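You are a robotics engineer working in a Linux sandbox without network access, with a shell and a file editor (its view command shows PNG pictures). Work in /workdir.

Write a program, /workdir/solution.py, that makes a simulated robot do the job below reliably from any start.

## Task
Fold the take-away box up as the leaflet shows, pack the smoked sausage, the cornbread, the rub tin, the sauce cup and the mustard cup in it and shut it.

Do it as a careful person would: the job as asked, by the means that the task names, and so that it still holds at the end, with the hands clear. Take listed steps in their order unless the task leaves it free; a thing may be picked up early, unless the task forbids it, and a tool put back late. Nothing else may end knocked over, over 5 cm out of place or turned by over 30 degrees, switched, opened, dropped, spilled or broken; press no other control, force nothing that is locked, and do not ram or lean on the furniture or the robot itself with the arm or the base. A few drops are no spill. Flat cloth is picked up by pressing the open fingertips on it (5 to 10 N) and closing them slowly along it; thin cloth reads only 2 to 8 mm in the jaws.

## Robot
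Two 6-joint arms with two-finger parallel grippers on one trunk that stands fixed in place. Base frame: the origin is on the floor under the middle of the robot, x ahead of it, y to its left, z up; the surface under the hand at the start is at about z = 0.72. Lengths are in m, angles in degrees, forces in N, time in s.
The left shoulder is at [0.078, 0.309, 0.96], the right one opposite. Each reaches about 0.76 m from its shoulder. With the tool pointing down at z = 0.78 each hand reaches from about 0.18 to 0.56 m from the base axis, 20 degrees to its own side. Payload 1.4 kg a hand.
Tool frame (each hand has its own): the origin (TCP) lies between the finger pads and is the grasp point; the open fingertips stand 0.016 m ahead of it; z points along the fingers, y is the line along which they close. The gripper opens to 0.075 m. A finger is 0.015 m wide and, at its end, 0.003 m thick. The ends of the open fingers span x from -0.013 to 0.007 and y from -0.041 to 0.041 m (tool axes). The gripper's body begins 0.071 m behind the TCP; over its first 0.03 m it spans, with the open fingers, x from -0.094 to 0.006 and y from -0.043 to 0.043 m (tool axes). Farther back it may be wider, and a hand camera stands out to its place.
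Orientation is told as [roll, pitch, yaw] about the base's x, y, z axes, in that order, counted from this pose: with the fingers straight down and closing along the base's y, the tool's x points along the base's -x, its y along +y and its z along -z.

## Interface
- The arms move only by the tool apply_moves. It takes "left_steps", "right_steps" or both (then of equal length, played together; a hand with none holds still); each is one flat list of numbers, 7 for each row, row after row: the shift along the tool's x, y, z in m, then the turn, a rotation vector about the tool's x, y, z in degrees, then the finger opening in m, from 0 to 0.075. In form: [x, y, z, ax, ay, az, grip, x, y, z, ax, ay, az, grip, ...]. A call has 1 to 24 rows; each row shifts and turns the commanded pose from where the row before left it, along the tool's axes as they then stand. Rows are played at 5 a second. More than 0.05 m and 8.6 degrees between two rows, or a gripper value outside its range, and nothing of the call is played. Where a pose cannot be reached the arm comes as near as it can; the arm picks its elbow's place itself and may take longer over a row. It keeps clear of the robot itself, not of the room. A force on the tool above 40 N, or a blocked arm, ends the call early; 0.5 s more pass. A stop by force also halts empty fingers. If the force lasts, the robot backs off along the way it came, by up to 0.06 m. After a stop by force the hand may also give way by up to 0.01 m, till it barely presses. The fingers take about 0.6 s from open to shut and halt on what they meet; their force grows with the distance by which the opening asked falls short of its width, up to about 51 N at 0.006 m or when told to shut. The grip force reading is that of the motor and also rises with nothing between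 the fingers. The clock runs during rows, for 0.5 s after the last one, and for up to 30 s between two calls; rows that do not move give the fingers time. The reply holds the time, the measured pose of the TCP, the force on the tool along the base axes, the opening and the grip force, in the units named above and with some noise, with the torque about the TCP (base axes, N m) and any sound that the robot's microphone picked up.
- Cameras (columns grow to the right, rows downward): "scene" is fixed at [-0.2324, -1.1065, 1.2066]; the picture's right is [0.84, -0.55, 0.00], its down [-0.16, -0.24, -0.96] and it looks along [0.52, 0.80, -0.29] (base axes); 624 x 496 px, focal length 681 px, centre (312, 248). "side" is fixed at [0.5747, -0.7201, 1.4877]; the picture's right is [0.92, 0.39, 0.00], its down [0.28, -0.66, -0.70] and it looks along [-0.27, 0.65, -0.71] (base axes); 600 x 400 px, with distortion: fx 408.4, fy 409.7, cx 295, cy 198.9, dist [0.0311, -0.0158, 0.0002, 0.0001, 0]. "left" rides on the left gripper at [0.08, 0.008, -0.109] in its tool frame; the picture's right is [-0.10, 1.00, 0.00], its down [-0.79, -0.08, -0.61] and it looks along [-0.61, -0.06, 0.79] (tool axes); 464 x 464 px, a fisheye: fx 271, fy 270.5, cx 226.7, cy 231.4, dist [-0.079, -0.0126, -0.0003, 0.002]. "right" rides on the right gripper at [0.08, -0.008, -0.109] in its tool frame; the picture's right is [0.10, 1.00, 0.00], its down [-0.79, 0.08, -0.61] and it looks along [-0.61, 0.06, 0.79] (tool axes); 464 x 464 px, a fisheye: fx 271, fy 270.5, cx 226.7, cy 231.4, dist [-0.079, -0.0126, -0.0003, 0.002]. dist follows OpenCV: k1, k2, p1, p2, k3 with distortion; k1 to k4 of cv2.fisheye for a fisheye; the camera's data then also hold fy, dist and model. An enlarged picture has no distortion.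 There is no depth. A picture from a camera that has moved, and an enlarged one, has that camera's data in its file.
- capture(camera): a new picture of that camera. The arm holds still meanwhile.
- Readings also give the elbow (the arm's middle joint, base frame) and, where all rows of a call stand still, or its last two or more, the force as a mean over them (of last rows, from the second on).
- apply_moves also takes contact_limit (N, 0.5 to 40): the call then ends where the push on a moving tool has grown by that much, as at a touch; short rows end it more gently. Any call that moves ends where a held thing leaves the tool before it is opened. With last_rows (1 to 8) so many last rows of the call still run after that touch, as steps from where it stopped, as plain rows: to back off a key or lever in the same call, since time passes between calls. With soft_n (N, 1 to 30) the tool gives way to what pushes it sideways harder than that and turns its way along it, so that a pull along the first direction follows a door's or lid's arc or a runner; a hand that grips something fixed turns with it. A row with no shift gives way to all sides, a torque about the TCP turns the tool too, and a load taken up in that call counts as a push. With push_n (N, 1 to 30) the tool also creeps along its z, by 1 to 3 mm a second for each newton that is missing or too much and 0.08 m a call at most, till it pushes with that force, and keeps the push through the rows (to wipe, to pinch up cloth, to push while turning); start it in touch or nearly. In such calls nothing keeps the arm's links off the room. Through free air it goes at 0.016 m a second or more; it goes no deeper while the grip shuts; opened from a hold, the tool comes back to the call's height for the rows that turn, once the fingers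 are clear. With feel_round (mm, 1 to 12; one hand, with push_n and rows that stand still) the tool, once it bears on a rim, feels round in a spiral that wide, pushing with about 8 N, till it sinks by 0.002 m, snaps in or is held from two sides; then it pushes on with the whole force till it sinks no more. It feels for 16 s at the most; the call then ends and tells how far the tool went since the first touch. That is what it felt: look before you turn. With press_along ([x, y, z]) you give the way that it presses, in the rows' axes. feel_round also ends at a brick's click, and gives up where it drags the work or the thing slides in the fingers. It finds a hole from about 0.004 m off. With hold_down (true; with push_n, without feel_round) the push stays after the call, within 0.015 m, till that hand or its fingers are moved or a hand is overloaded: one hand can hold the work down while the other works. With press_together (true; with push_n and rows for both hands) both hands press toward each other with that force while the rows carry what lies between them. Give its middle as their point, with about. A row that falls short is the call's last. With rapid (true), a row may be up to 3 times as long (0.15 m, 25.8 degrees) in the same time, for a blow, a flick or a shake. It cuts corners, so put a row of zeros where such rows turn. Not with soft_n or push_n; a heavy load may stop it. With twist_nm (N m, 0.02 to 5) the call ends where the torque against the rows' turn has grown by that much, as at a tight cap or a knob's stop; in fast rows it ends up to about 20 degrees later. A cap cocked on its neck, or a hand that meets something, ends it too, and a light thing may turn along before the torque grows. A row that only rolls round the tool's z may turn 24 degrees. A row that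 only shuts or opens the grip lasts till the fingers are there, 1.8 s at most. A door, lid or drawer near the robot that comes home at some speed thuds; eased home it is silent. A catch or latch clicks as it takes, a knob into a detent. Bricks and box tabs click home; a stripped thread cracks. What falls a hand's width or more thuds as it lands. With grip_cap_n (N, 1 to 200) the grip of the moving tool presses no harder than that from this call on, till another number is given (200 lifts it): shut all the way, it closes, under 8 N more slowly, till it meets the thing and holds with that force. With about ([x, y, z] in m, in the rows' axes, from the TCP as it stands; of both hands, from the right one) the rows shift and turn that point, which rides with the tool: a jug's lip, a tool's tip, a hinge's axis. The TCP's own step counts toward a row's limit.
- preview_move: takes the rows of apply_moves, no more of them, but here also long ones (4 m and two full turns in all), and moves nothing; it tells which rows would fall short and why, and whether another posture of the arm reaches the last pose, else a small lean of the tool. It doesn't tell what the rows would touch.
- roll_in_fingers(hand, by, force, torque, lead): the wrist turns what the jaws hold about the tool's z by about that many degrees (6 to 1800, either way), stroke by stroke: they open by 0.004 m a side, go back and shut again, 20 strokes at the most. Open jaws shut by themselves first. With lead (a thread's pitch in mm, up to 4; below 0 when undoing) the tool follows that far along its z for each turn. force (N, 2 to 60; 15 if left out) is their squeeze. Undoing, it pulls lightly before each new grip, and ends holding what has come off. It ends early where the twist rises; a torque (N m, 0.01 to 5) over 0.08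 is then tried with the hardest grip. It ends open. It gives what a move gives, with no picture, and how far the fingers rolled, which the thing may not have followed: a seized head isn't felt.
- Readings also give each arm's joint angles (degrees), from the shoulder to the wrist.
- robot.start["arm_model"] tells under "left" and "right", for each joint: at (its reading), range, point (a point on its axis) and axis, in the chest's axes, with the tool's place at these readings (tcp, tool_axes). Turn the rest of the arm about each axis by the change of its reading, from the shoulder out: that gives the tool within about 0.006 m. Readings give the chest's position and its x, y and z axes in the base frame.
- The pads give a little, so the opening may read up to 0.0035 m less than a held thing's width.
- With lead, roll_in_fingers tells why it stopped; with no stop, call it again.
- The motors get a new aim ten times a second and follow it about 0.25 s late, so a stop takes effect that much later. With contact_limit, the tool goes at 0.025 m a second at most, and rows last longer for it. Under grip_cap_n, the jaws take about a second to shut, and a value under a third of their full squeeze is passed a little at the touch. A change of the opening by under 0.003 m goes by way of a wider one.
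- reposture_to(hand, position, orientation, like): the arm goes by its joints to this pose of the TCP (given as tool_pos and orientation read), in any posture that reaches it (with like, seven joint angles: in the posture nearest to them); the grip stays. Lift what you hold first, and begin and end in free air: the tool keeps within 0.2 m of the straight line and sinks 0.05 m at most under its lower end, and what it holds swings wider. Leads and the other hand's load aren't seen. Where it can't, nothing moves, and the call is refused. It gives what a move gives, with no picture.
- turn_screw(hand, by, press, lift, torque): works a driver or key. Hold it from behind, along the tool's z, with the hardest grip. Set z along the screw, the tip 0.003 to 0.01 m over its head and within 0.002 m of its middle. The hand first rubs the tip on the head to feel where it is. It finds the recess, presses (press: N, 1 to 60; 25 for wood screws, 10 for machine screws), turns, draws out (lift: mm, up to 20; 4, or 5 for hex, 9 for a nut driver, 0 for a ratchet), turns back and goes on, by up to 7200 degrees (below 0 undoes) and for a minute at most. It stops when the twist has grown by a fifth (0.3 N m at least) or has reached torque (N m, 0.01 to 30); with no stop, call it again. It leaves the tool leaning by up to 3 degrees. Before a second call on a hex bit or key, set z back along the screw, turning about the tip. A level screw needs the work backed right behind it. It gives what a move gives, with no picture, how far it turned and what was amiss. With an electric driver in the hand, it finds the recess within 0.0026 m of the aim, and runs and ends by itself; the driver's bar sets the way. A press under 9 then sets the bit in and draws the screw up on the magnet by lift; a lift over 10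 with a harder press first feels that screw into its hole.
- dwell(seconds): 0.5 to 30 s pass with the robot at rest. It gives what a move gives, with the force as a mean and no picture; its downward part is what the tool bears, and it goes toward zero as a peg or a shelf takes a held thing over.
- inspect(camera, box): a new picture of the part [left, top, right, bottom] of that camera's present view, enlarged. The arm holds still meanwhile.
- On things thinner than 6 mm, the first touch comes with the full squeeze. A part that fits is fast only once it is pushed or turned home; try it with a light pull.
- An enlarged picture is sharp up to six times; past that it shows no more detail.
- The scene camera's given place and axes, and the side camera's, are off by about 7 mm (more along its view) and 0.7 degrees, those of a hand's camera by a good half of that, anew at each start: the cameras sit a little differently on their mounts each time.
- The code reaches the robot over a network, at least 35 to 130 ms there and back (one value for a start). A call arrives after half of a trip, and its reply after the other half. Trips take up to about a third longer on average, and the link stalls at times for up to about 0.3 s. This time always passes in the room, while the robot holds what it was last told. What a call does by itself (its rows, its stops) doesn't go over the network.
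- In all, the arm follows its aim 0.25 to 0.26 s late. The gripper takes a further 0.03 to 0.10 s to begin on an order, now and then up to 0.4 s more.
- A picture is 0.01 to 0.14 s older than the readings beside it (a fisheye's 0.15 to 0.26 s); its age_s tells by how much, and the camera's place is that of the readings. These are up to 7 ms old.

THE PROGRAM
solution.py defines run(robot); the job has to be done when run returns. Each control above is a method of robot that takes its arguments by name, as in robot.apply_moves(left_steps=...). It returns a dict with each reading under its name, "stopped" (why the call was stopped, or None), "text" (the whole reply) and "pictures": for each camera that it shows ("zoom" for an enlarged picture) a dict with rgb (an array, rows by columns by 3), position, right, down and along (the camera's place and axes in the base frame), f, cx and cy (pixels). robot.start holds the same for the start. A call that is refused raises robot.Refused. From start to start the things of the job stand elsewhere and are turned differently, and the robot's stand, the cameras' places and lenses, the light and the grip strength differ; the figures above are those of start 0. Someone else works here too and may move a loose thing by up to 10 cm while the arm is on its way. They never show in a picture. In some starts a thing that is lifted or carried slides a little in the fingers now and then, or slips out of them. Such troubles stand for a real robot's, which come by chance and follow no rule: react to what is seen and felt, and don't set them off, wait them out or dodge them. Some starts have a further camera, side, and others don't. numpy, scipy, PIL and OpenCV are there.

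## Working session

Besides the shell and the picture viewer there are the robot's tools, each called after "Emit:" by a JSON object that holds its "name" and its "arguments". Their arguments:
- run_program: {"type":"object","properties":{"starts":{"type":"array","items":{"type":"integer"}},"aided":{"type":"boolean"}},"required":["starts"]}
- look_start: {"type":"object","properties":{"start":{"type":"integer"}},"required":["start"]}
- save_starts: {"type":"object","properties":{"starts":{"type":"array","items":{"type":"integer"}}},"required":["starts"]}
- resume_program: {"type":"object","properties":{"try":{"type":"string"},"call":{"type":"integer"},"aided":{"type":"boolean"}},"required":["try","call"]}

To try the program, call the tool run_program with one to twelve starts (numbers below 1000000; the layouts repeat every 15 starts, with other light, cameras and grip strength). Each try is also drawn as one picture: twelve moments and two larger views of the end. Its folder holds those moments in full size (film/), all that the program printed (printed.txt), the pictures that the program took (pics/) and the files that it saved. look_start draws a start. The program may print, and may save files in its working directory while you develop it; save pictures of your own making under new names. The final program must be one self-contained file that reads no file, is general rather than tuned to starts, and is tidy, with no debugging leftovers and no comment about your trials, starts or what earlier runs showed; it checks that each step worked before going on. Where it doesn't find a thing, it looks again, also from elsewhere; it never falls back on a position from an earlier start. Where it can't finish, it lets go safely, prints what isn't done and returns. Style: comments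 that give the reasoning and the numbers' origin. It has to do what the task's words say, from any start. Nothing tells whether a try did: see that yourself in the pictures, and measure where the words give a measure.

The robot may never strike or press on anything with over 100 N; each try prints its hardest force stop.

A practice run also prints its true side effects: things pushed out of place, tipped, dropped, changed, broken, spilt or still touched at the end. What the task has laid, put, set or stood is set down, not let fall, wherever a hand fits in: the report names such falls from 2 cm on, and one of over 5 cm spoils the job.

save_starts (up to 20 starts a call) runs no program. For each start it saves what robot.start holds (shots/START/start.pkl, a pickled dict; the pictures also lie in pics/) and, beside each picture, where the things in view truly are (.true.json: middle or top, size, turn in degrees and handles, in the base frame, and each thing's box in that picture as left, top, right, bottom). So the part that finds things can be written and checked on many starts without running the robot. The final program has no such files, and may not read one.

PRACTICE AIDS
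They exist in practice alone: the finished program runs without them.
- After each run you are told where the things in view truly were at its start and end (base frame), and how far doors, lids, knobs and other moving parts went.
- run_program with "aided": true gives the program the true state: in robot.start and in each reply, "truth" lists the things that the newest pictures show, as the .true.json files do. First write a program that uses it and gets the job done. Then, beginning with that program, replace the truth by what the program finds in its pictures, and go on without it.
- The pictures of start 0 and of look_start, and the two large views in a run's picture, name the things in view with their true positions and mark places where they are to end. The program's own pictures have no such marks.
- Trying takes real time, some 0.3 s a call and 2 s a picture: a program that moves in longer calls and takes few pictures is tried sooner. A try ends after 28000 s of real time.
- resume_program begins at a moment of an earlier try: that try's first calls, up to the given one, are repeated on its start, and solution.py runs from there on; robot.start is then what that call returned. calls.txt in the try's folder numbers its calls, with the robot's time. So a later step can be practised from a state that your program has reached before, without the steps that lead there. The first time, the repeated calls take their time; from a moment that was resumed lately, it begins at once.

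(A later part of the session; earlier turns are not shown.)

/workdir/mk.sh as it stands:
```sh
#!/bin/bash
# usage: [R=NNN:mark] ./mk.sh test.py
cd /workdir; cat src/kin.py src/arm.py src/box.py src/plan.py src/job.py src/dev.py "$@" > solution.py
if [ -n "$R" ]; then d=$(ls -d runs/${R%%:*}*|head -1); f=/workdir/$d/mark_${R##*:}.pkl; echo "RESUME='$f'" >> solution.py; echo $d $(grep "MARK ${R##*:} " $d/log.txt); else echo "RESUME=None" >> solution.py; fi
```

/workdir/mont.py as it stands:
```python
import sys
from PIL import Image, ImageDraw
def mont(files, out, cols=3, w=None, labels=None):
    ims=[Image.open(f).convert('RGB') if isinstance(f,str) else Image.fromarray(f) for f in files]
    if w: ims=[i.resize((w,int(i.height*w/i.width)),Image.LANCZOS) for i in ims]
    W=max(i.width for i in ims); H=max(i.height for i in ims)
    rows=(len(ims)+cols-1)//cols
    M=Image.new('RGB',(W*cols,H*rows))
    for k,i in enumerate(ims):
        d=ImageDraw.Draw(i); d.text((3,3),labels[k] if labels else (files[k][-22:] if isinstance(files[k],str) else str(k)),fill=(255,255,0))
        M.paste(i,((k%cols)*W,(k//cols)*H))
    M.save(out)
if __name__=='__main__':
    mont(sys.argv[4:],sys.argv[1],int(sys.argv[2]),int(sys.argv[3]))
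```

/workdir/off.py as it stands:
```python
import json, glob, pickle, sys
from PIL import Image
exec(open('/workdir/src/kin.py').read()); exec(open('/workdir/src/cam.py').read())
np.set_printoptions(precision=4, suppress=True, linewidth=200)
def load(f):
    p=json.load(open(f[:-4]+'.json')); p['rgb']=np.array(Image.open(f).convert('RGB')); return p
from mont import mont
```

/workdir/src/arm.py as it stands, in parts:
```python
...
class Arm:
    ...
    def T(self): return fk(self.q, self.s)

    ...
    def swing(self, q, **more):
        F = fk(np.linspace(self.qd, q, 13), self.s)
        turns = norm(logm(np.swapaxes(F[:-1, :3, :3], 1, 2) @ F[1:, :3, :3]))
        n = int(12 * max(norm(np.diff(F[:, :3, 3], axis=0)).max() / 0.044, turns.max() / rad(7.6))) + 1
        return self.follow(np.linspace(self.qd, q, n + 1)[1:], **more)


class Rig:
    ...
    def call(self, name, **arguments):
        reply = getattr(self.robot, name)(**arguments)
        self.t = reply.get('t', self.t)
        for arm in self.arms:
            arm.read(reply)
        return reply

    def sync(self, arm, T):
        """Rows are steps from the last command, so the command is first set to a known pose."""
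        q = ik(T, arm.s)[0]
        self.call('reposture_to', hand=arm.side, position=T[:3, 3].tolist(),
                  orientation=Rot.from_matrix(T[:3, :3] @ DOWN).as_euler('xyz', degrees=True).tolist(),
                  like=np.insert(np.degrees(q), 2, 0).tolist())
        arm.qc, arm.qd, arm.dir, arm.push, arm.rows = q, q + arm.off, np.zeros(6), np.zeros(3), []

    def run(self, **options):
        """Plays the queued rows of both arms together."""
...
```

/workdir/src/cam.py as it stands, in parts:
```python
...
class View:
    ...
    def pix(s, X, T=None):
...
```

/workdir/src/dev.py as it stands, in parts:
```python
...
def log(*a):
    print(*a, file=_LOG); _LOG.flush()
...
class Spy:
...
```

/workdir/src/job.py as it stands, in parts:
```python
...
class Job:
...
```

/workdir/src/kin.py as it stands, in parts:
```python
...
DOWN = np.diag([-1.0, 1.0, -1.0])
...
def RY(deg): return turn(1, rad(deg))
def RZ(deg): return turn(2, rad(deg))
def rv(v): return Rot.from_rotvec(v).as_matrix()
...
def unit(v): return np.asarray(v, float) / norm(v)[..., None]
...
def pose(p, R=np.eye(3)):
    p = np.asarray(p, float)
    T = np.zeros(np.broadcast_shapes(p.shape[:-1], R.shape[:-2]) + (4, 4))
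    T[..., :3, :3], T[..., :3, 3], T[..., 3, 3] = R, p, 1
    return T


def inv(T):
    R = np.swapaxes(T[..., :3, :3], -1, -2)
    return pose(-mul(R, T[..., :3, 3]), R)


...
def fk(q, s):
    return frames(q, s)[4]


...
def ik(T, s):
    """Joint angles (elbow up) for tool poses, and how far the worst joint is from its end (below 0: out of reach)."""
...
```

View /workdir/tmp/a.png

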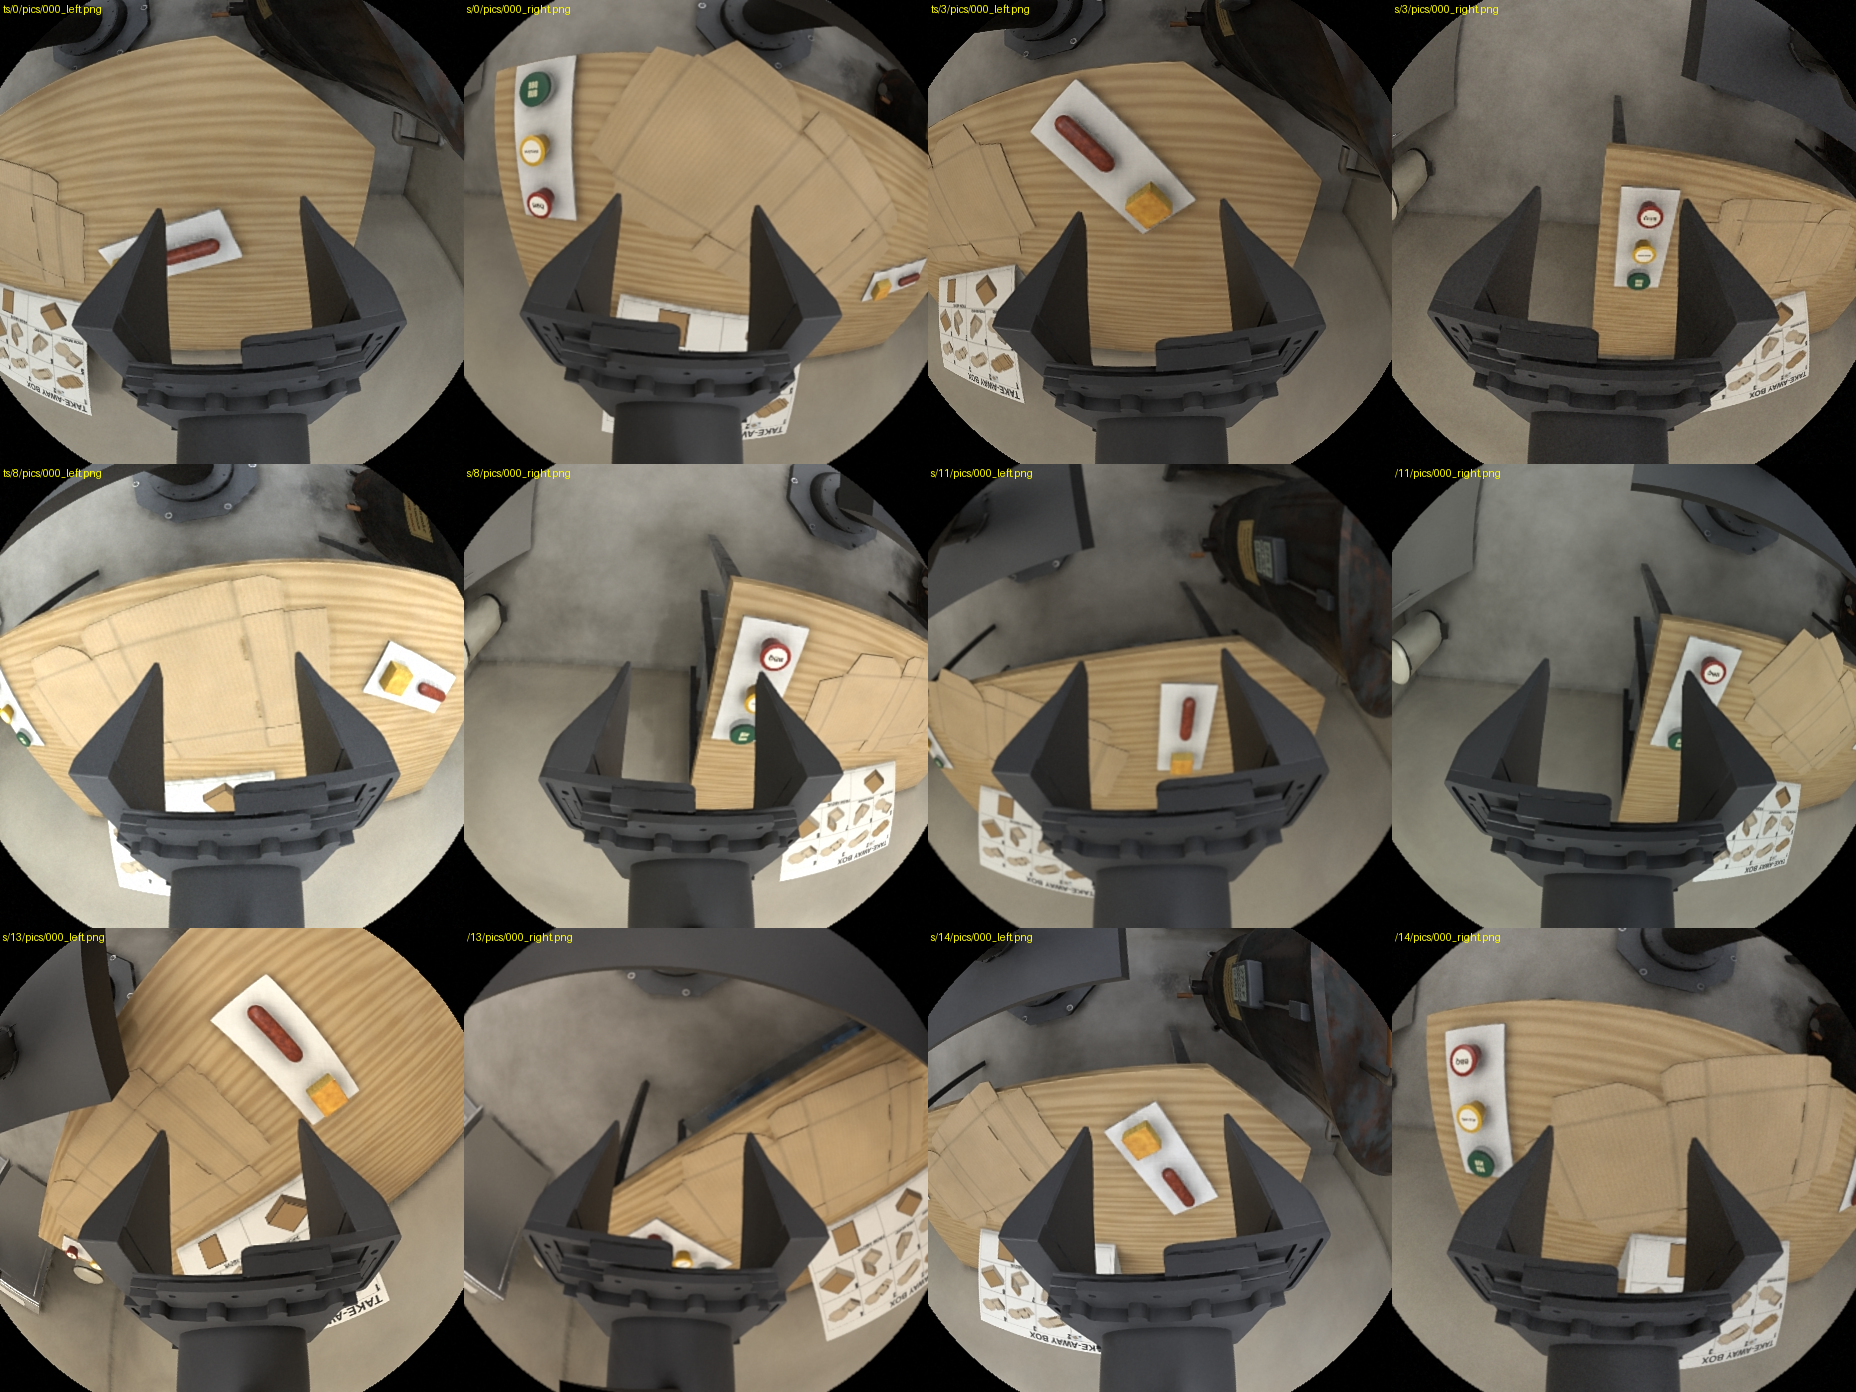

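```bash
cd /workdir; python - <<'E'
from off import *
ims=[]
for s,h in ((8,'left'),(14,'right'),(0,'right')):
    im=load(f'shots/{s}/pics/000_{h}.png')['rgb']
    g=(np.clip(im/255.*1.0,0,1)**0.55*255).astype(np.uint8)
    ims.append(cv2.resize(g[175:345,60:410],None,fx=3.5,fy=3.5,interpolation=cv2.INTER_CUBIC))
mont(ims[:2],'tmp/a.png',1)
E
```

```text
(no output)
```

View /workdir/tmp/a.png

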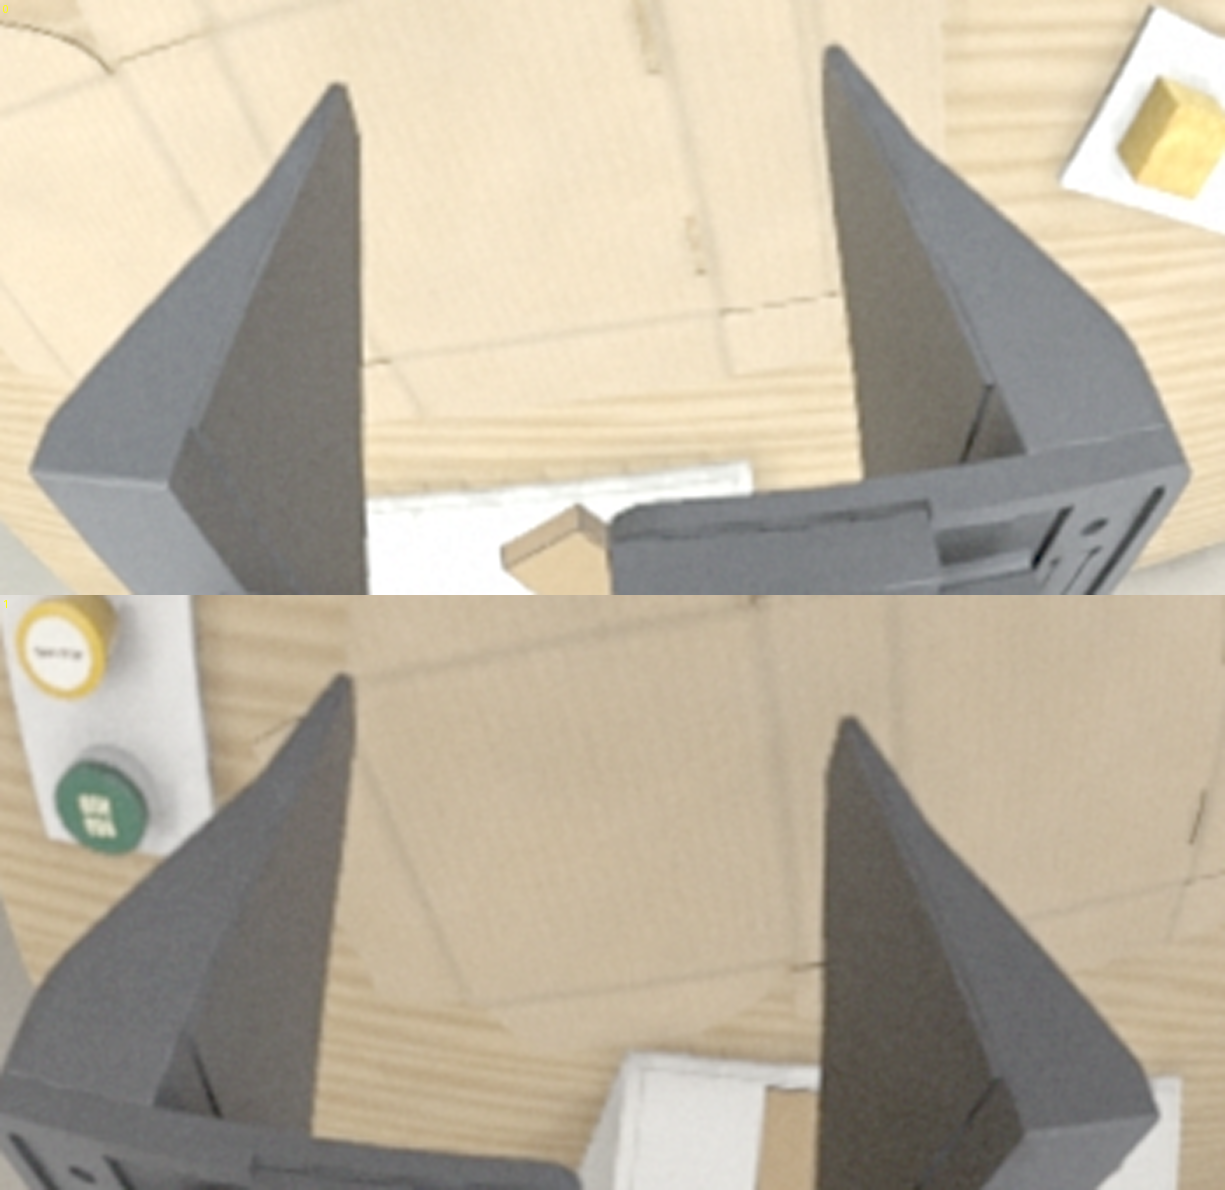

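```bash
cd /workdir; cat > tmp/fing2.py <<'E'
import sys; sys.path.insert(0,'/workdir')
from off import *
from scipy.optimize import least_squares
from scipy.ndimage import gaussian_filter1d as g1
D=[]
for s in range(15):
    st=pickle.load(open(f'shots/{s}/start.pkl','rb'))
    for h in ('left','right'):
        v=View(st['pictures'][h]); T=pose(st[h+'_tool_pos'],Rot.from_euler('xyz',st[h+'_orientation'],degrees=True).as_matrix()@DOWN)
        D.append([s,h,v,inv(T)@v.T,st[h+'_gripper_width']])
for h in ('left','right'):
    Ms=np.array([d[3] for d in D if d[1]==h]); print(h,Ms[:,:3,3].mean(0),Ms[:,:3,3].std(0),Rot.from_matrix(Ms[:,:3,:3]).mean().as_matrix().T.round(4).tolist())
    M=pose(Ms[:,:3,3].mean(0),Rot.from_matrix(Ms[:,:3,:3]).mean().as_matrix())
    for d in D:
        if d[1]==h: d[3]=M
print({(tuple(d[2].f),tuple(d[2].c),tuple(d[2].k)) for d in D[:8]})
def poly(p): return np.array([[p[0],0,-.03],[p[1],0,p[2]],[p[3],0,.016],[p[3],p[4],.016],[.007,p[5],p[6]],[.007,p[7],-.045]])
p=np.array([-.041,-.006,.015,.005,.002,.008,-.015,.021])
def segs(p,w):
    P=poly(p); A=[];B=[]
    for i,n in enumerate((6,1,1,3,4)):
        t=np.linspace(.08,.92,n+1) if n>1 else np.array([.25,.75])
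        X=P[i]+t[:,None]*(P[i+1]-P[i]); A+=list(X[:-1]);B+=list(X[1:])
    A=np.array(A)+[0,w/2,0];B=np.array(B)+[0,w/2,0]
    return np.r_[A,B*[1,-1,1]],np.r_[B,A*[1,-1,1]]
def MM(M,x): return pose(M[:3,3]+x[:3],rv(x[3:])@M[:3,:3])
def find(v,M,A,B,W):
    a,b=v.pix(A,M),v.pix(B,M); t=unit(b-a); n=np.c_[t[:,1],-t[:,0]]; o=np.arange(-W-3,W+3.01,.25)
    uv=(a[:,None,None]+np.linspace(0,1,5)[:,None]*(b-a)[:,None,None]+o[:,None,None]*n[:,None,None]).astype(np.float32).reshape(len(A),-1,2)
    pr=cv2.remap(v.rgb[...,0].astype(np.float32),uv[...,0],uv[...,1],cv2.INTER_LINEAR).reshape(len(A),-1,5).mean(-1)
    r=g1(pr,3,order=1,axis=1)*4; r[:,np.abs(o)>W]=0; r*=(g1(pr,3,axis=1)<175); k=r.argmax(1); i=np.arange(len(A))
    return (a+b)/2+o[k,None]*n,n,r[i,k]
def resid(v,M,A,B,uv,n): return (((v.pix(A,M)+v.pix(B,M))/2-uv)*n).sum(1)
X=np.zeros((len(D),6))
for it,W in enumerate((16,9,5,3,2,2)):
    obs=[find(d[2],MM(d[3],x),*segs(p,d[4]),W) for d,x in zip(D,X)]
    def res(z,pr=True):
        q=z[:8]; Z=z[8:].reshape(-1,6); r=[resid(d[2],MM(d[3],x),*segs(q,d[4]),o[0],o[1])*(o[2]>12) for d,x,o in zip(D,Z,obs)]
        if not pr: return np.array(r)
        r=np.ravel(r)/max(.25,W/8); return np.r_[np.sign(r)*np.sqrt(np.log1p(r*r/4))*2,(Z/[.004,.004,.004,.007,.007,.007]).ravel(),(q-p0)/(.004 if it>1 else 1e-4)]
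    p0=p.copy(); z=least_squares(res,np.r_[p,X.ravel()],x_scale=.001,max_nfev=8).x; p=z[:8]; X=z[8:].reshape(-1,6); r=res(z,False)
    print(W,p*1e3,'med',np.median(np.abs(r[r!=0])),(r!=0).mean())
print('mean',X.mean(0)*1e3,'std',X.std(0)*1e3); print(np.median(r,0).round(1)); print((X*1e3).round(1)[10:16])
print([ (np.abs(x)<.6).sum()-(x==0).sum() for x in r])
E
time python tmp/fing2.py
```

```text
left [ 0.0801  0.0078 -0.1097] [0.0004 0.0003 0.0002] [[-0.0973, 0.9953, -0.0001], [-0.7871, -0.077, -0.612], [-0.6091, -0.0595, 0.7909]]
right [ 0.08   -0.0076 -0.1096] [0.0006 0.0007 0.0004] [[0.0973, 0.9953, 0.0001], [-0.7871, 0.077, -0.612], [-0.6091, 0.0594, 0.7909]]
{((np.float64(271.0), np.float64(270.5)), (np.float64(226.7), np.float64(231.4)), (np.float64(-0.079), np.float64(-0.0126), np.float64(-0.0003), np.float64(0.002)))}
16 [-40.9554  -6.0157  15.0184   5.1977   2.1511   7.9557 -15.0249  20.8678] med 0.3539870041150564 0.9755555555555555
9 [-40.8218  -6.057   15.074    5.5255   2.3106   7.7784 -15.0751  20.6621] med 0.24704703693291058 0.9933333333333333
5 [-38.7067  -8.1125  15.4313   5.0958   2.8096   6.3492 -13.1459  19.6728] med 0.10668707995883775 0.9922222222222222
3 [-39.2932  -8.2017  15.9699   4.9434   2.7543   6.2629 -13.5598  19.3916] med 0.07977193639608972 0.9922222222222222
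2 [-39.6391  -8.5053  15.9676   4.6878   2.72     6.0698 -13.8723  19.0682] med 0.041458270824527806 0.99
2 [-39.6029  -8.5676  16.0302   4.6417   2.744    6.0467 -13.905   19.0214] med 0.03611146623222445 0.99
mean [-1.9432 -0.505   0.8992 -1.5419  0.0165 -1.8513] std [3.1839 2.1901 4.5653 3.9715 4.1086 3.1289]
[ 0.2 -0.  -0.  -0.2 -0.2  0.3  0.   0.   0.   0.   0.   0.   0.  -0.  -0.   0.2  0.  -0.  -0.2 -0.2  0.3  0.  -0.   0.   0.   0.   0.   0.  -0.   0. ]
[[-1.8 -1.9 -2.5 -0.5 -1.6 -1.6]
 [ 1.7  1.5 -3.9 -3.3 -4.5 -0.1]
 [-0.7 -0.1  1.5 -8.1 -2.3 -3.5]
 [ 5.1 -1.8 -5.5 -5.1  1.2  3. ]
 [-1.8 -0.4  2.3 -5.4  0.5 -1.9]
 [ 1.2 -2.1  1.3  2.1 -0.3 -2.4]]
[np.int64(30), np.int64(30), np.int64(30), np.int64(30), np.int64(30), np.int64(30), np.int64(30), np.int64(29), np.int64(30), np.int64(30), np.int64(30), np.int64(30), np.int64(30), np.int64(30), np.int64(30), np.int64(30), np.int64(30), np.int64(27), np.int64(30), np.int64(29), np.int64(30), np.int64(28), np.int64(30), np.int64(30), np.int64(30), np.int64(30), np.int64(30), np.int64(27), np.int64(30), np.int64(30)]
real	0m29.217s
user	0m32.710s
sys	0m0.252s
```

```bash
cd /workdir; sed -i 's/def poly(p): return.*/def poly(p): return np.array([[p[0],0,-.03],[p[1],0,.016],[.0066,0,.016],[.0066,p[4],.016],[.007,p[5],p[6]],[.007,p[7],-.045]])/' tmp/fing2.py; python tmp/fing2.py | sed -n 9,11p
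python - <<'E'
import json,glob
for s in range(15):
    T={}
    for f in glob.glob(f'/workdir/shots/{s}/pics/*.true.json'):
        for t in json.load(open(f))['things']: T[t['name']]=t
    b=T['take-away box']; print(s,b['centre'],b['yaw'],b['foot_top_z'],[(n[:5],T[n]['centre'][:2],T[n]['yaw']) for n in ('serving board','sauce board') if n in T])
E
cat > t13.py <<'E'
def survey_q(arm, az):
    R=RZ(az*arm.s)@RY(-12)@DOWN
    return ik(pose(np.array([.06,-.3*arm.s,1.05])+RZ(az*arm.s)@[.30,0,0],R),arm.s)[0]
def main(robot):
    job=Job(Spy(robot)); rig=job.rig; L,R=rig.arms; out=[]
    for a in rig.arms: rig.sync(a,pose([0,0,.03])@fk(a.qr,a.s))
    def shot(a):
        r=rig.call('capture',camera=a.side); out.append((a.side,a.qs.copy(),r['pictures'][a.side]))
    for l,r in ((-28,38),(38,-28)):
        L.swing(survey_q(L,l)); R.swing(survey_q(R,r)); rig.run(); shot(L); shot(R)
    pickle.dump((robot.start,rig.robot.truth,out),open('survey.pkl','wb')); log(rig.t)
E
./mk.sh t13.py
```

```text
2 [-38.1421  -6.6366  15.       5.       2.6992   7.1552 -11.2977  21.1653] med 0.04588679180284949 0.9922222222222222
mean [-0.2746 -0.5644  0.9104 -1.8839  1.6595 -1.9588] std [3.2911 2.178  4.5875 3.5381 4.3163 3.2927]
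[ 0.2  0.  -0.  -0.2 -0.2  0.2 -0.   0.   0.  -0.  -0.   0.   0.   0.   0.   0.3  0.   0.  -0.2 -0.2  0.3 -0.  -0.  -0.  -0.  -0.  -0.  -0.   0.   0. ]
0 [0.472, 0.021, 0.721] 153.0 [0.72, 0.723] [('servi', [0.566, 0.366], 16.0), ('sauce', [0.376, -0.407], 91.0)]
1 [0.479, -0.01, 0.721] -180.0 [0.72, 0.723] [('servi', [0.519, 0.403], 116.0), ('sauce', [0.406, -0.436], -93.0)]
2 [0.483, -0.03, 0.721] 171.0 [0.72, 0.723] [('servi', [0.548, 0.38], 60.0)]
3 [0.501, -0.132, 0.721] 7.0 [0.72, 0.723] [('servi', [0.43, 0.384], 128.0), ('sauce', [0.485, -0.424], -87.0)]
4 [0.339, 0.024, 0.721] -167.0 [0.72, 0.723] []
5 [0.45, -0.016, 0.721] -175.0 [0.72, 0.723] [('sauce', [0.416, -0.437], -97.0)]
6 [0.408, 0.085, 0.721] -168.0 [0.72, 0.723] []
7 [0.418, -0.008, 0.721] -179.0 [0.72, 0.723] [('servi', [0.312, 0.314], 168.0), ('sauce', [0.447, -0.445], -91.0)]
8 [0.479, 0.031, 0.721] -174.0 [0.72, 0.723] [('sauce', [0.469, -0.442], -91.0)]
9 [0.44, 0.123, 0.721] 175.0 [0.72, 0.723] [('sauce', [0.516, -0.301], 87.0)]
10 [0.432, -0.004, 0.721] 148.0 [0.72, 0.723] [('servi', [0.375, 0.309], 98.0), ('sauce', [0.465, -0.423], -99.0)]
11 [0.555, 0.173, 0.721] 150.0 [0.72, 0.723] [('servi', [0.531, 0.513], 81.0), ('sauce', [0.498, -0.275], -94.0)]
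12 [0.431, 0.049, 0.721] -153.0 [0.72, 0.723] []
13 [0.378, 0.385, 0.721] -145.0 [0.72, 0.723] [('servi', [0.183, 0.64], 128.0)]
14 [0.46, 0.074, 0.721] -159.0 [0.72, 0.723] [('servi', [0.473, 0.457], -62.0), ('sauce', [0.456, -0.358], -88.0)]
```

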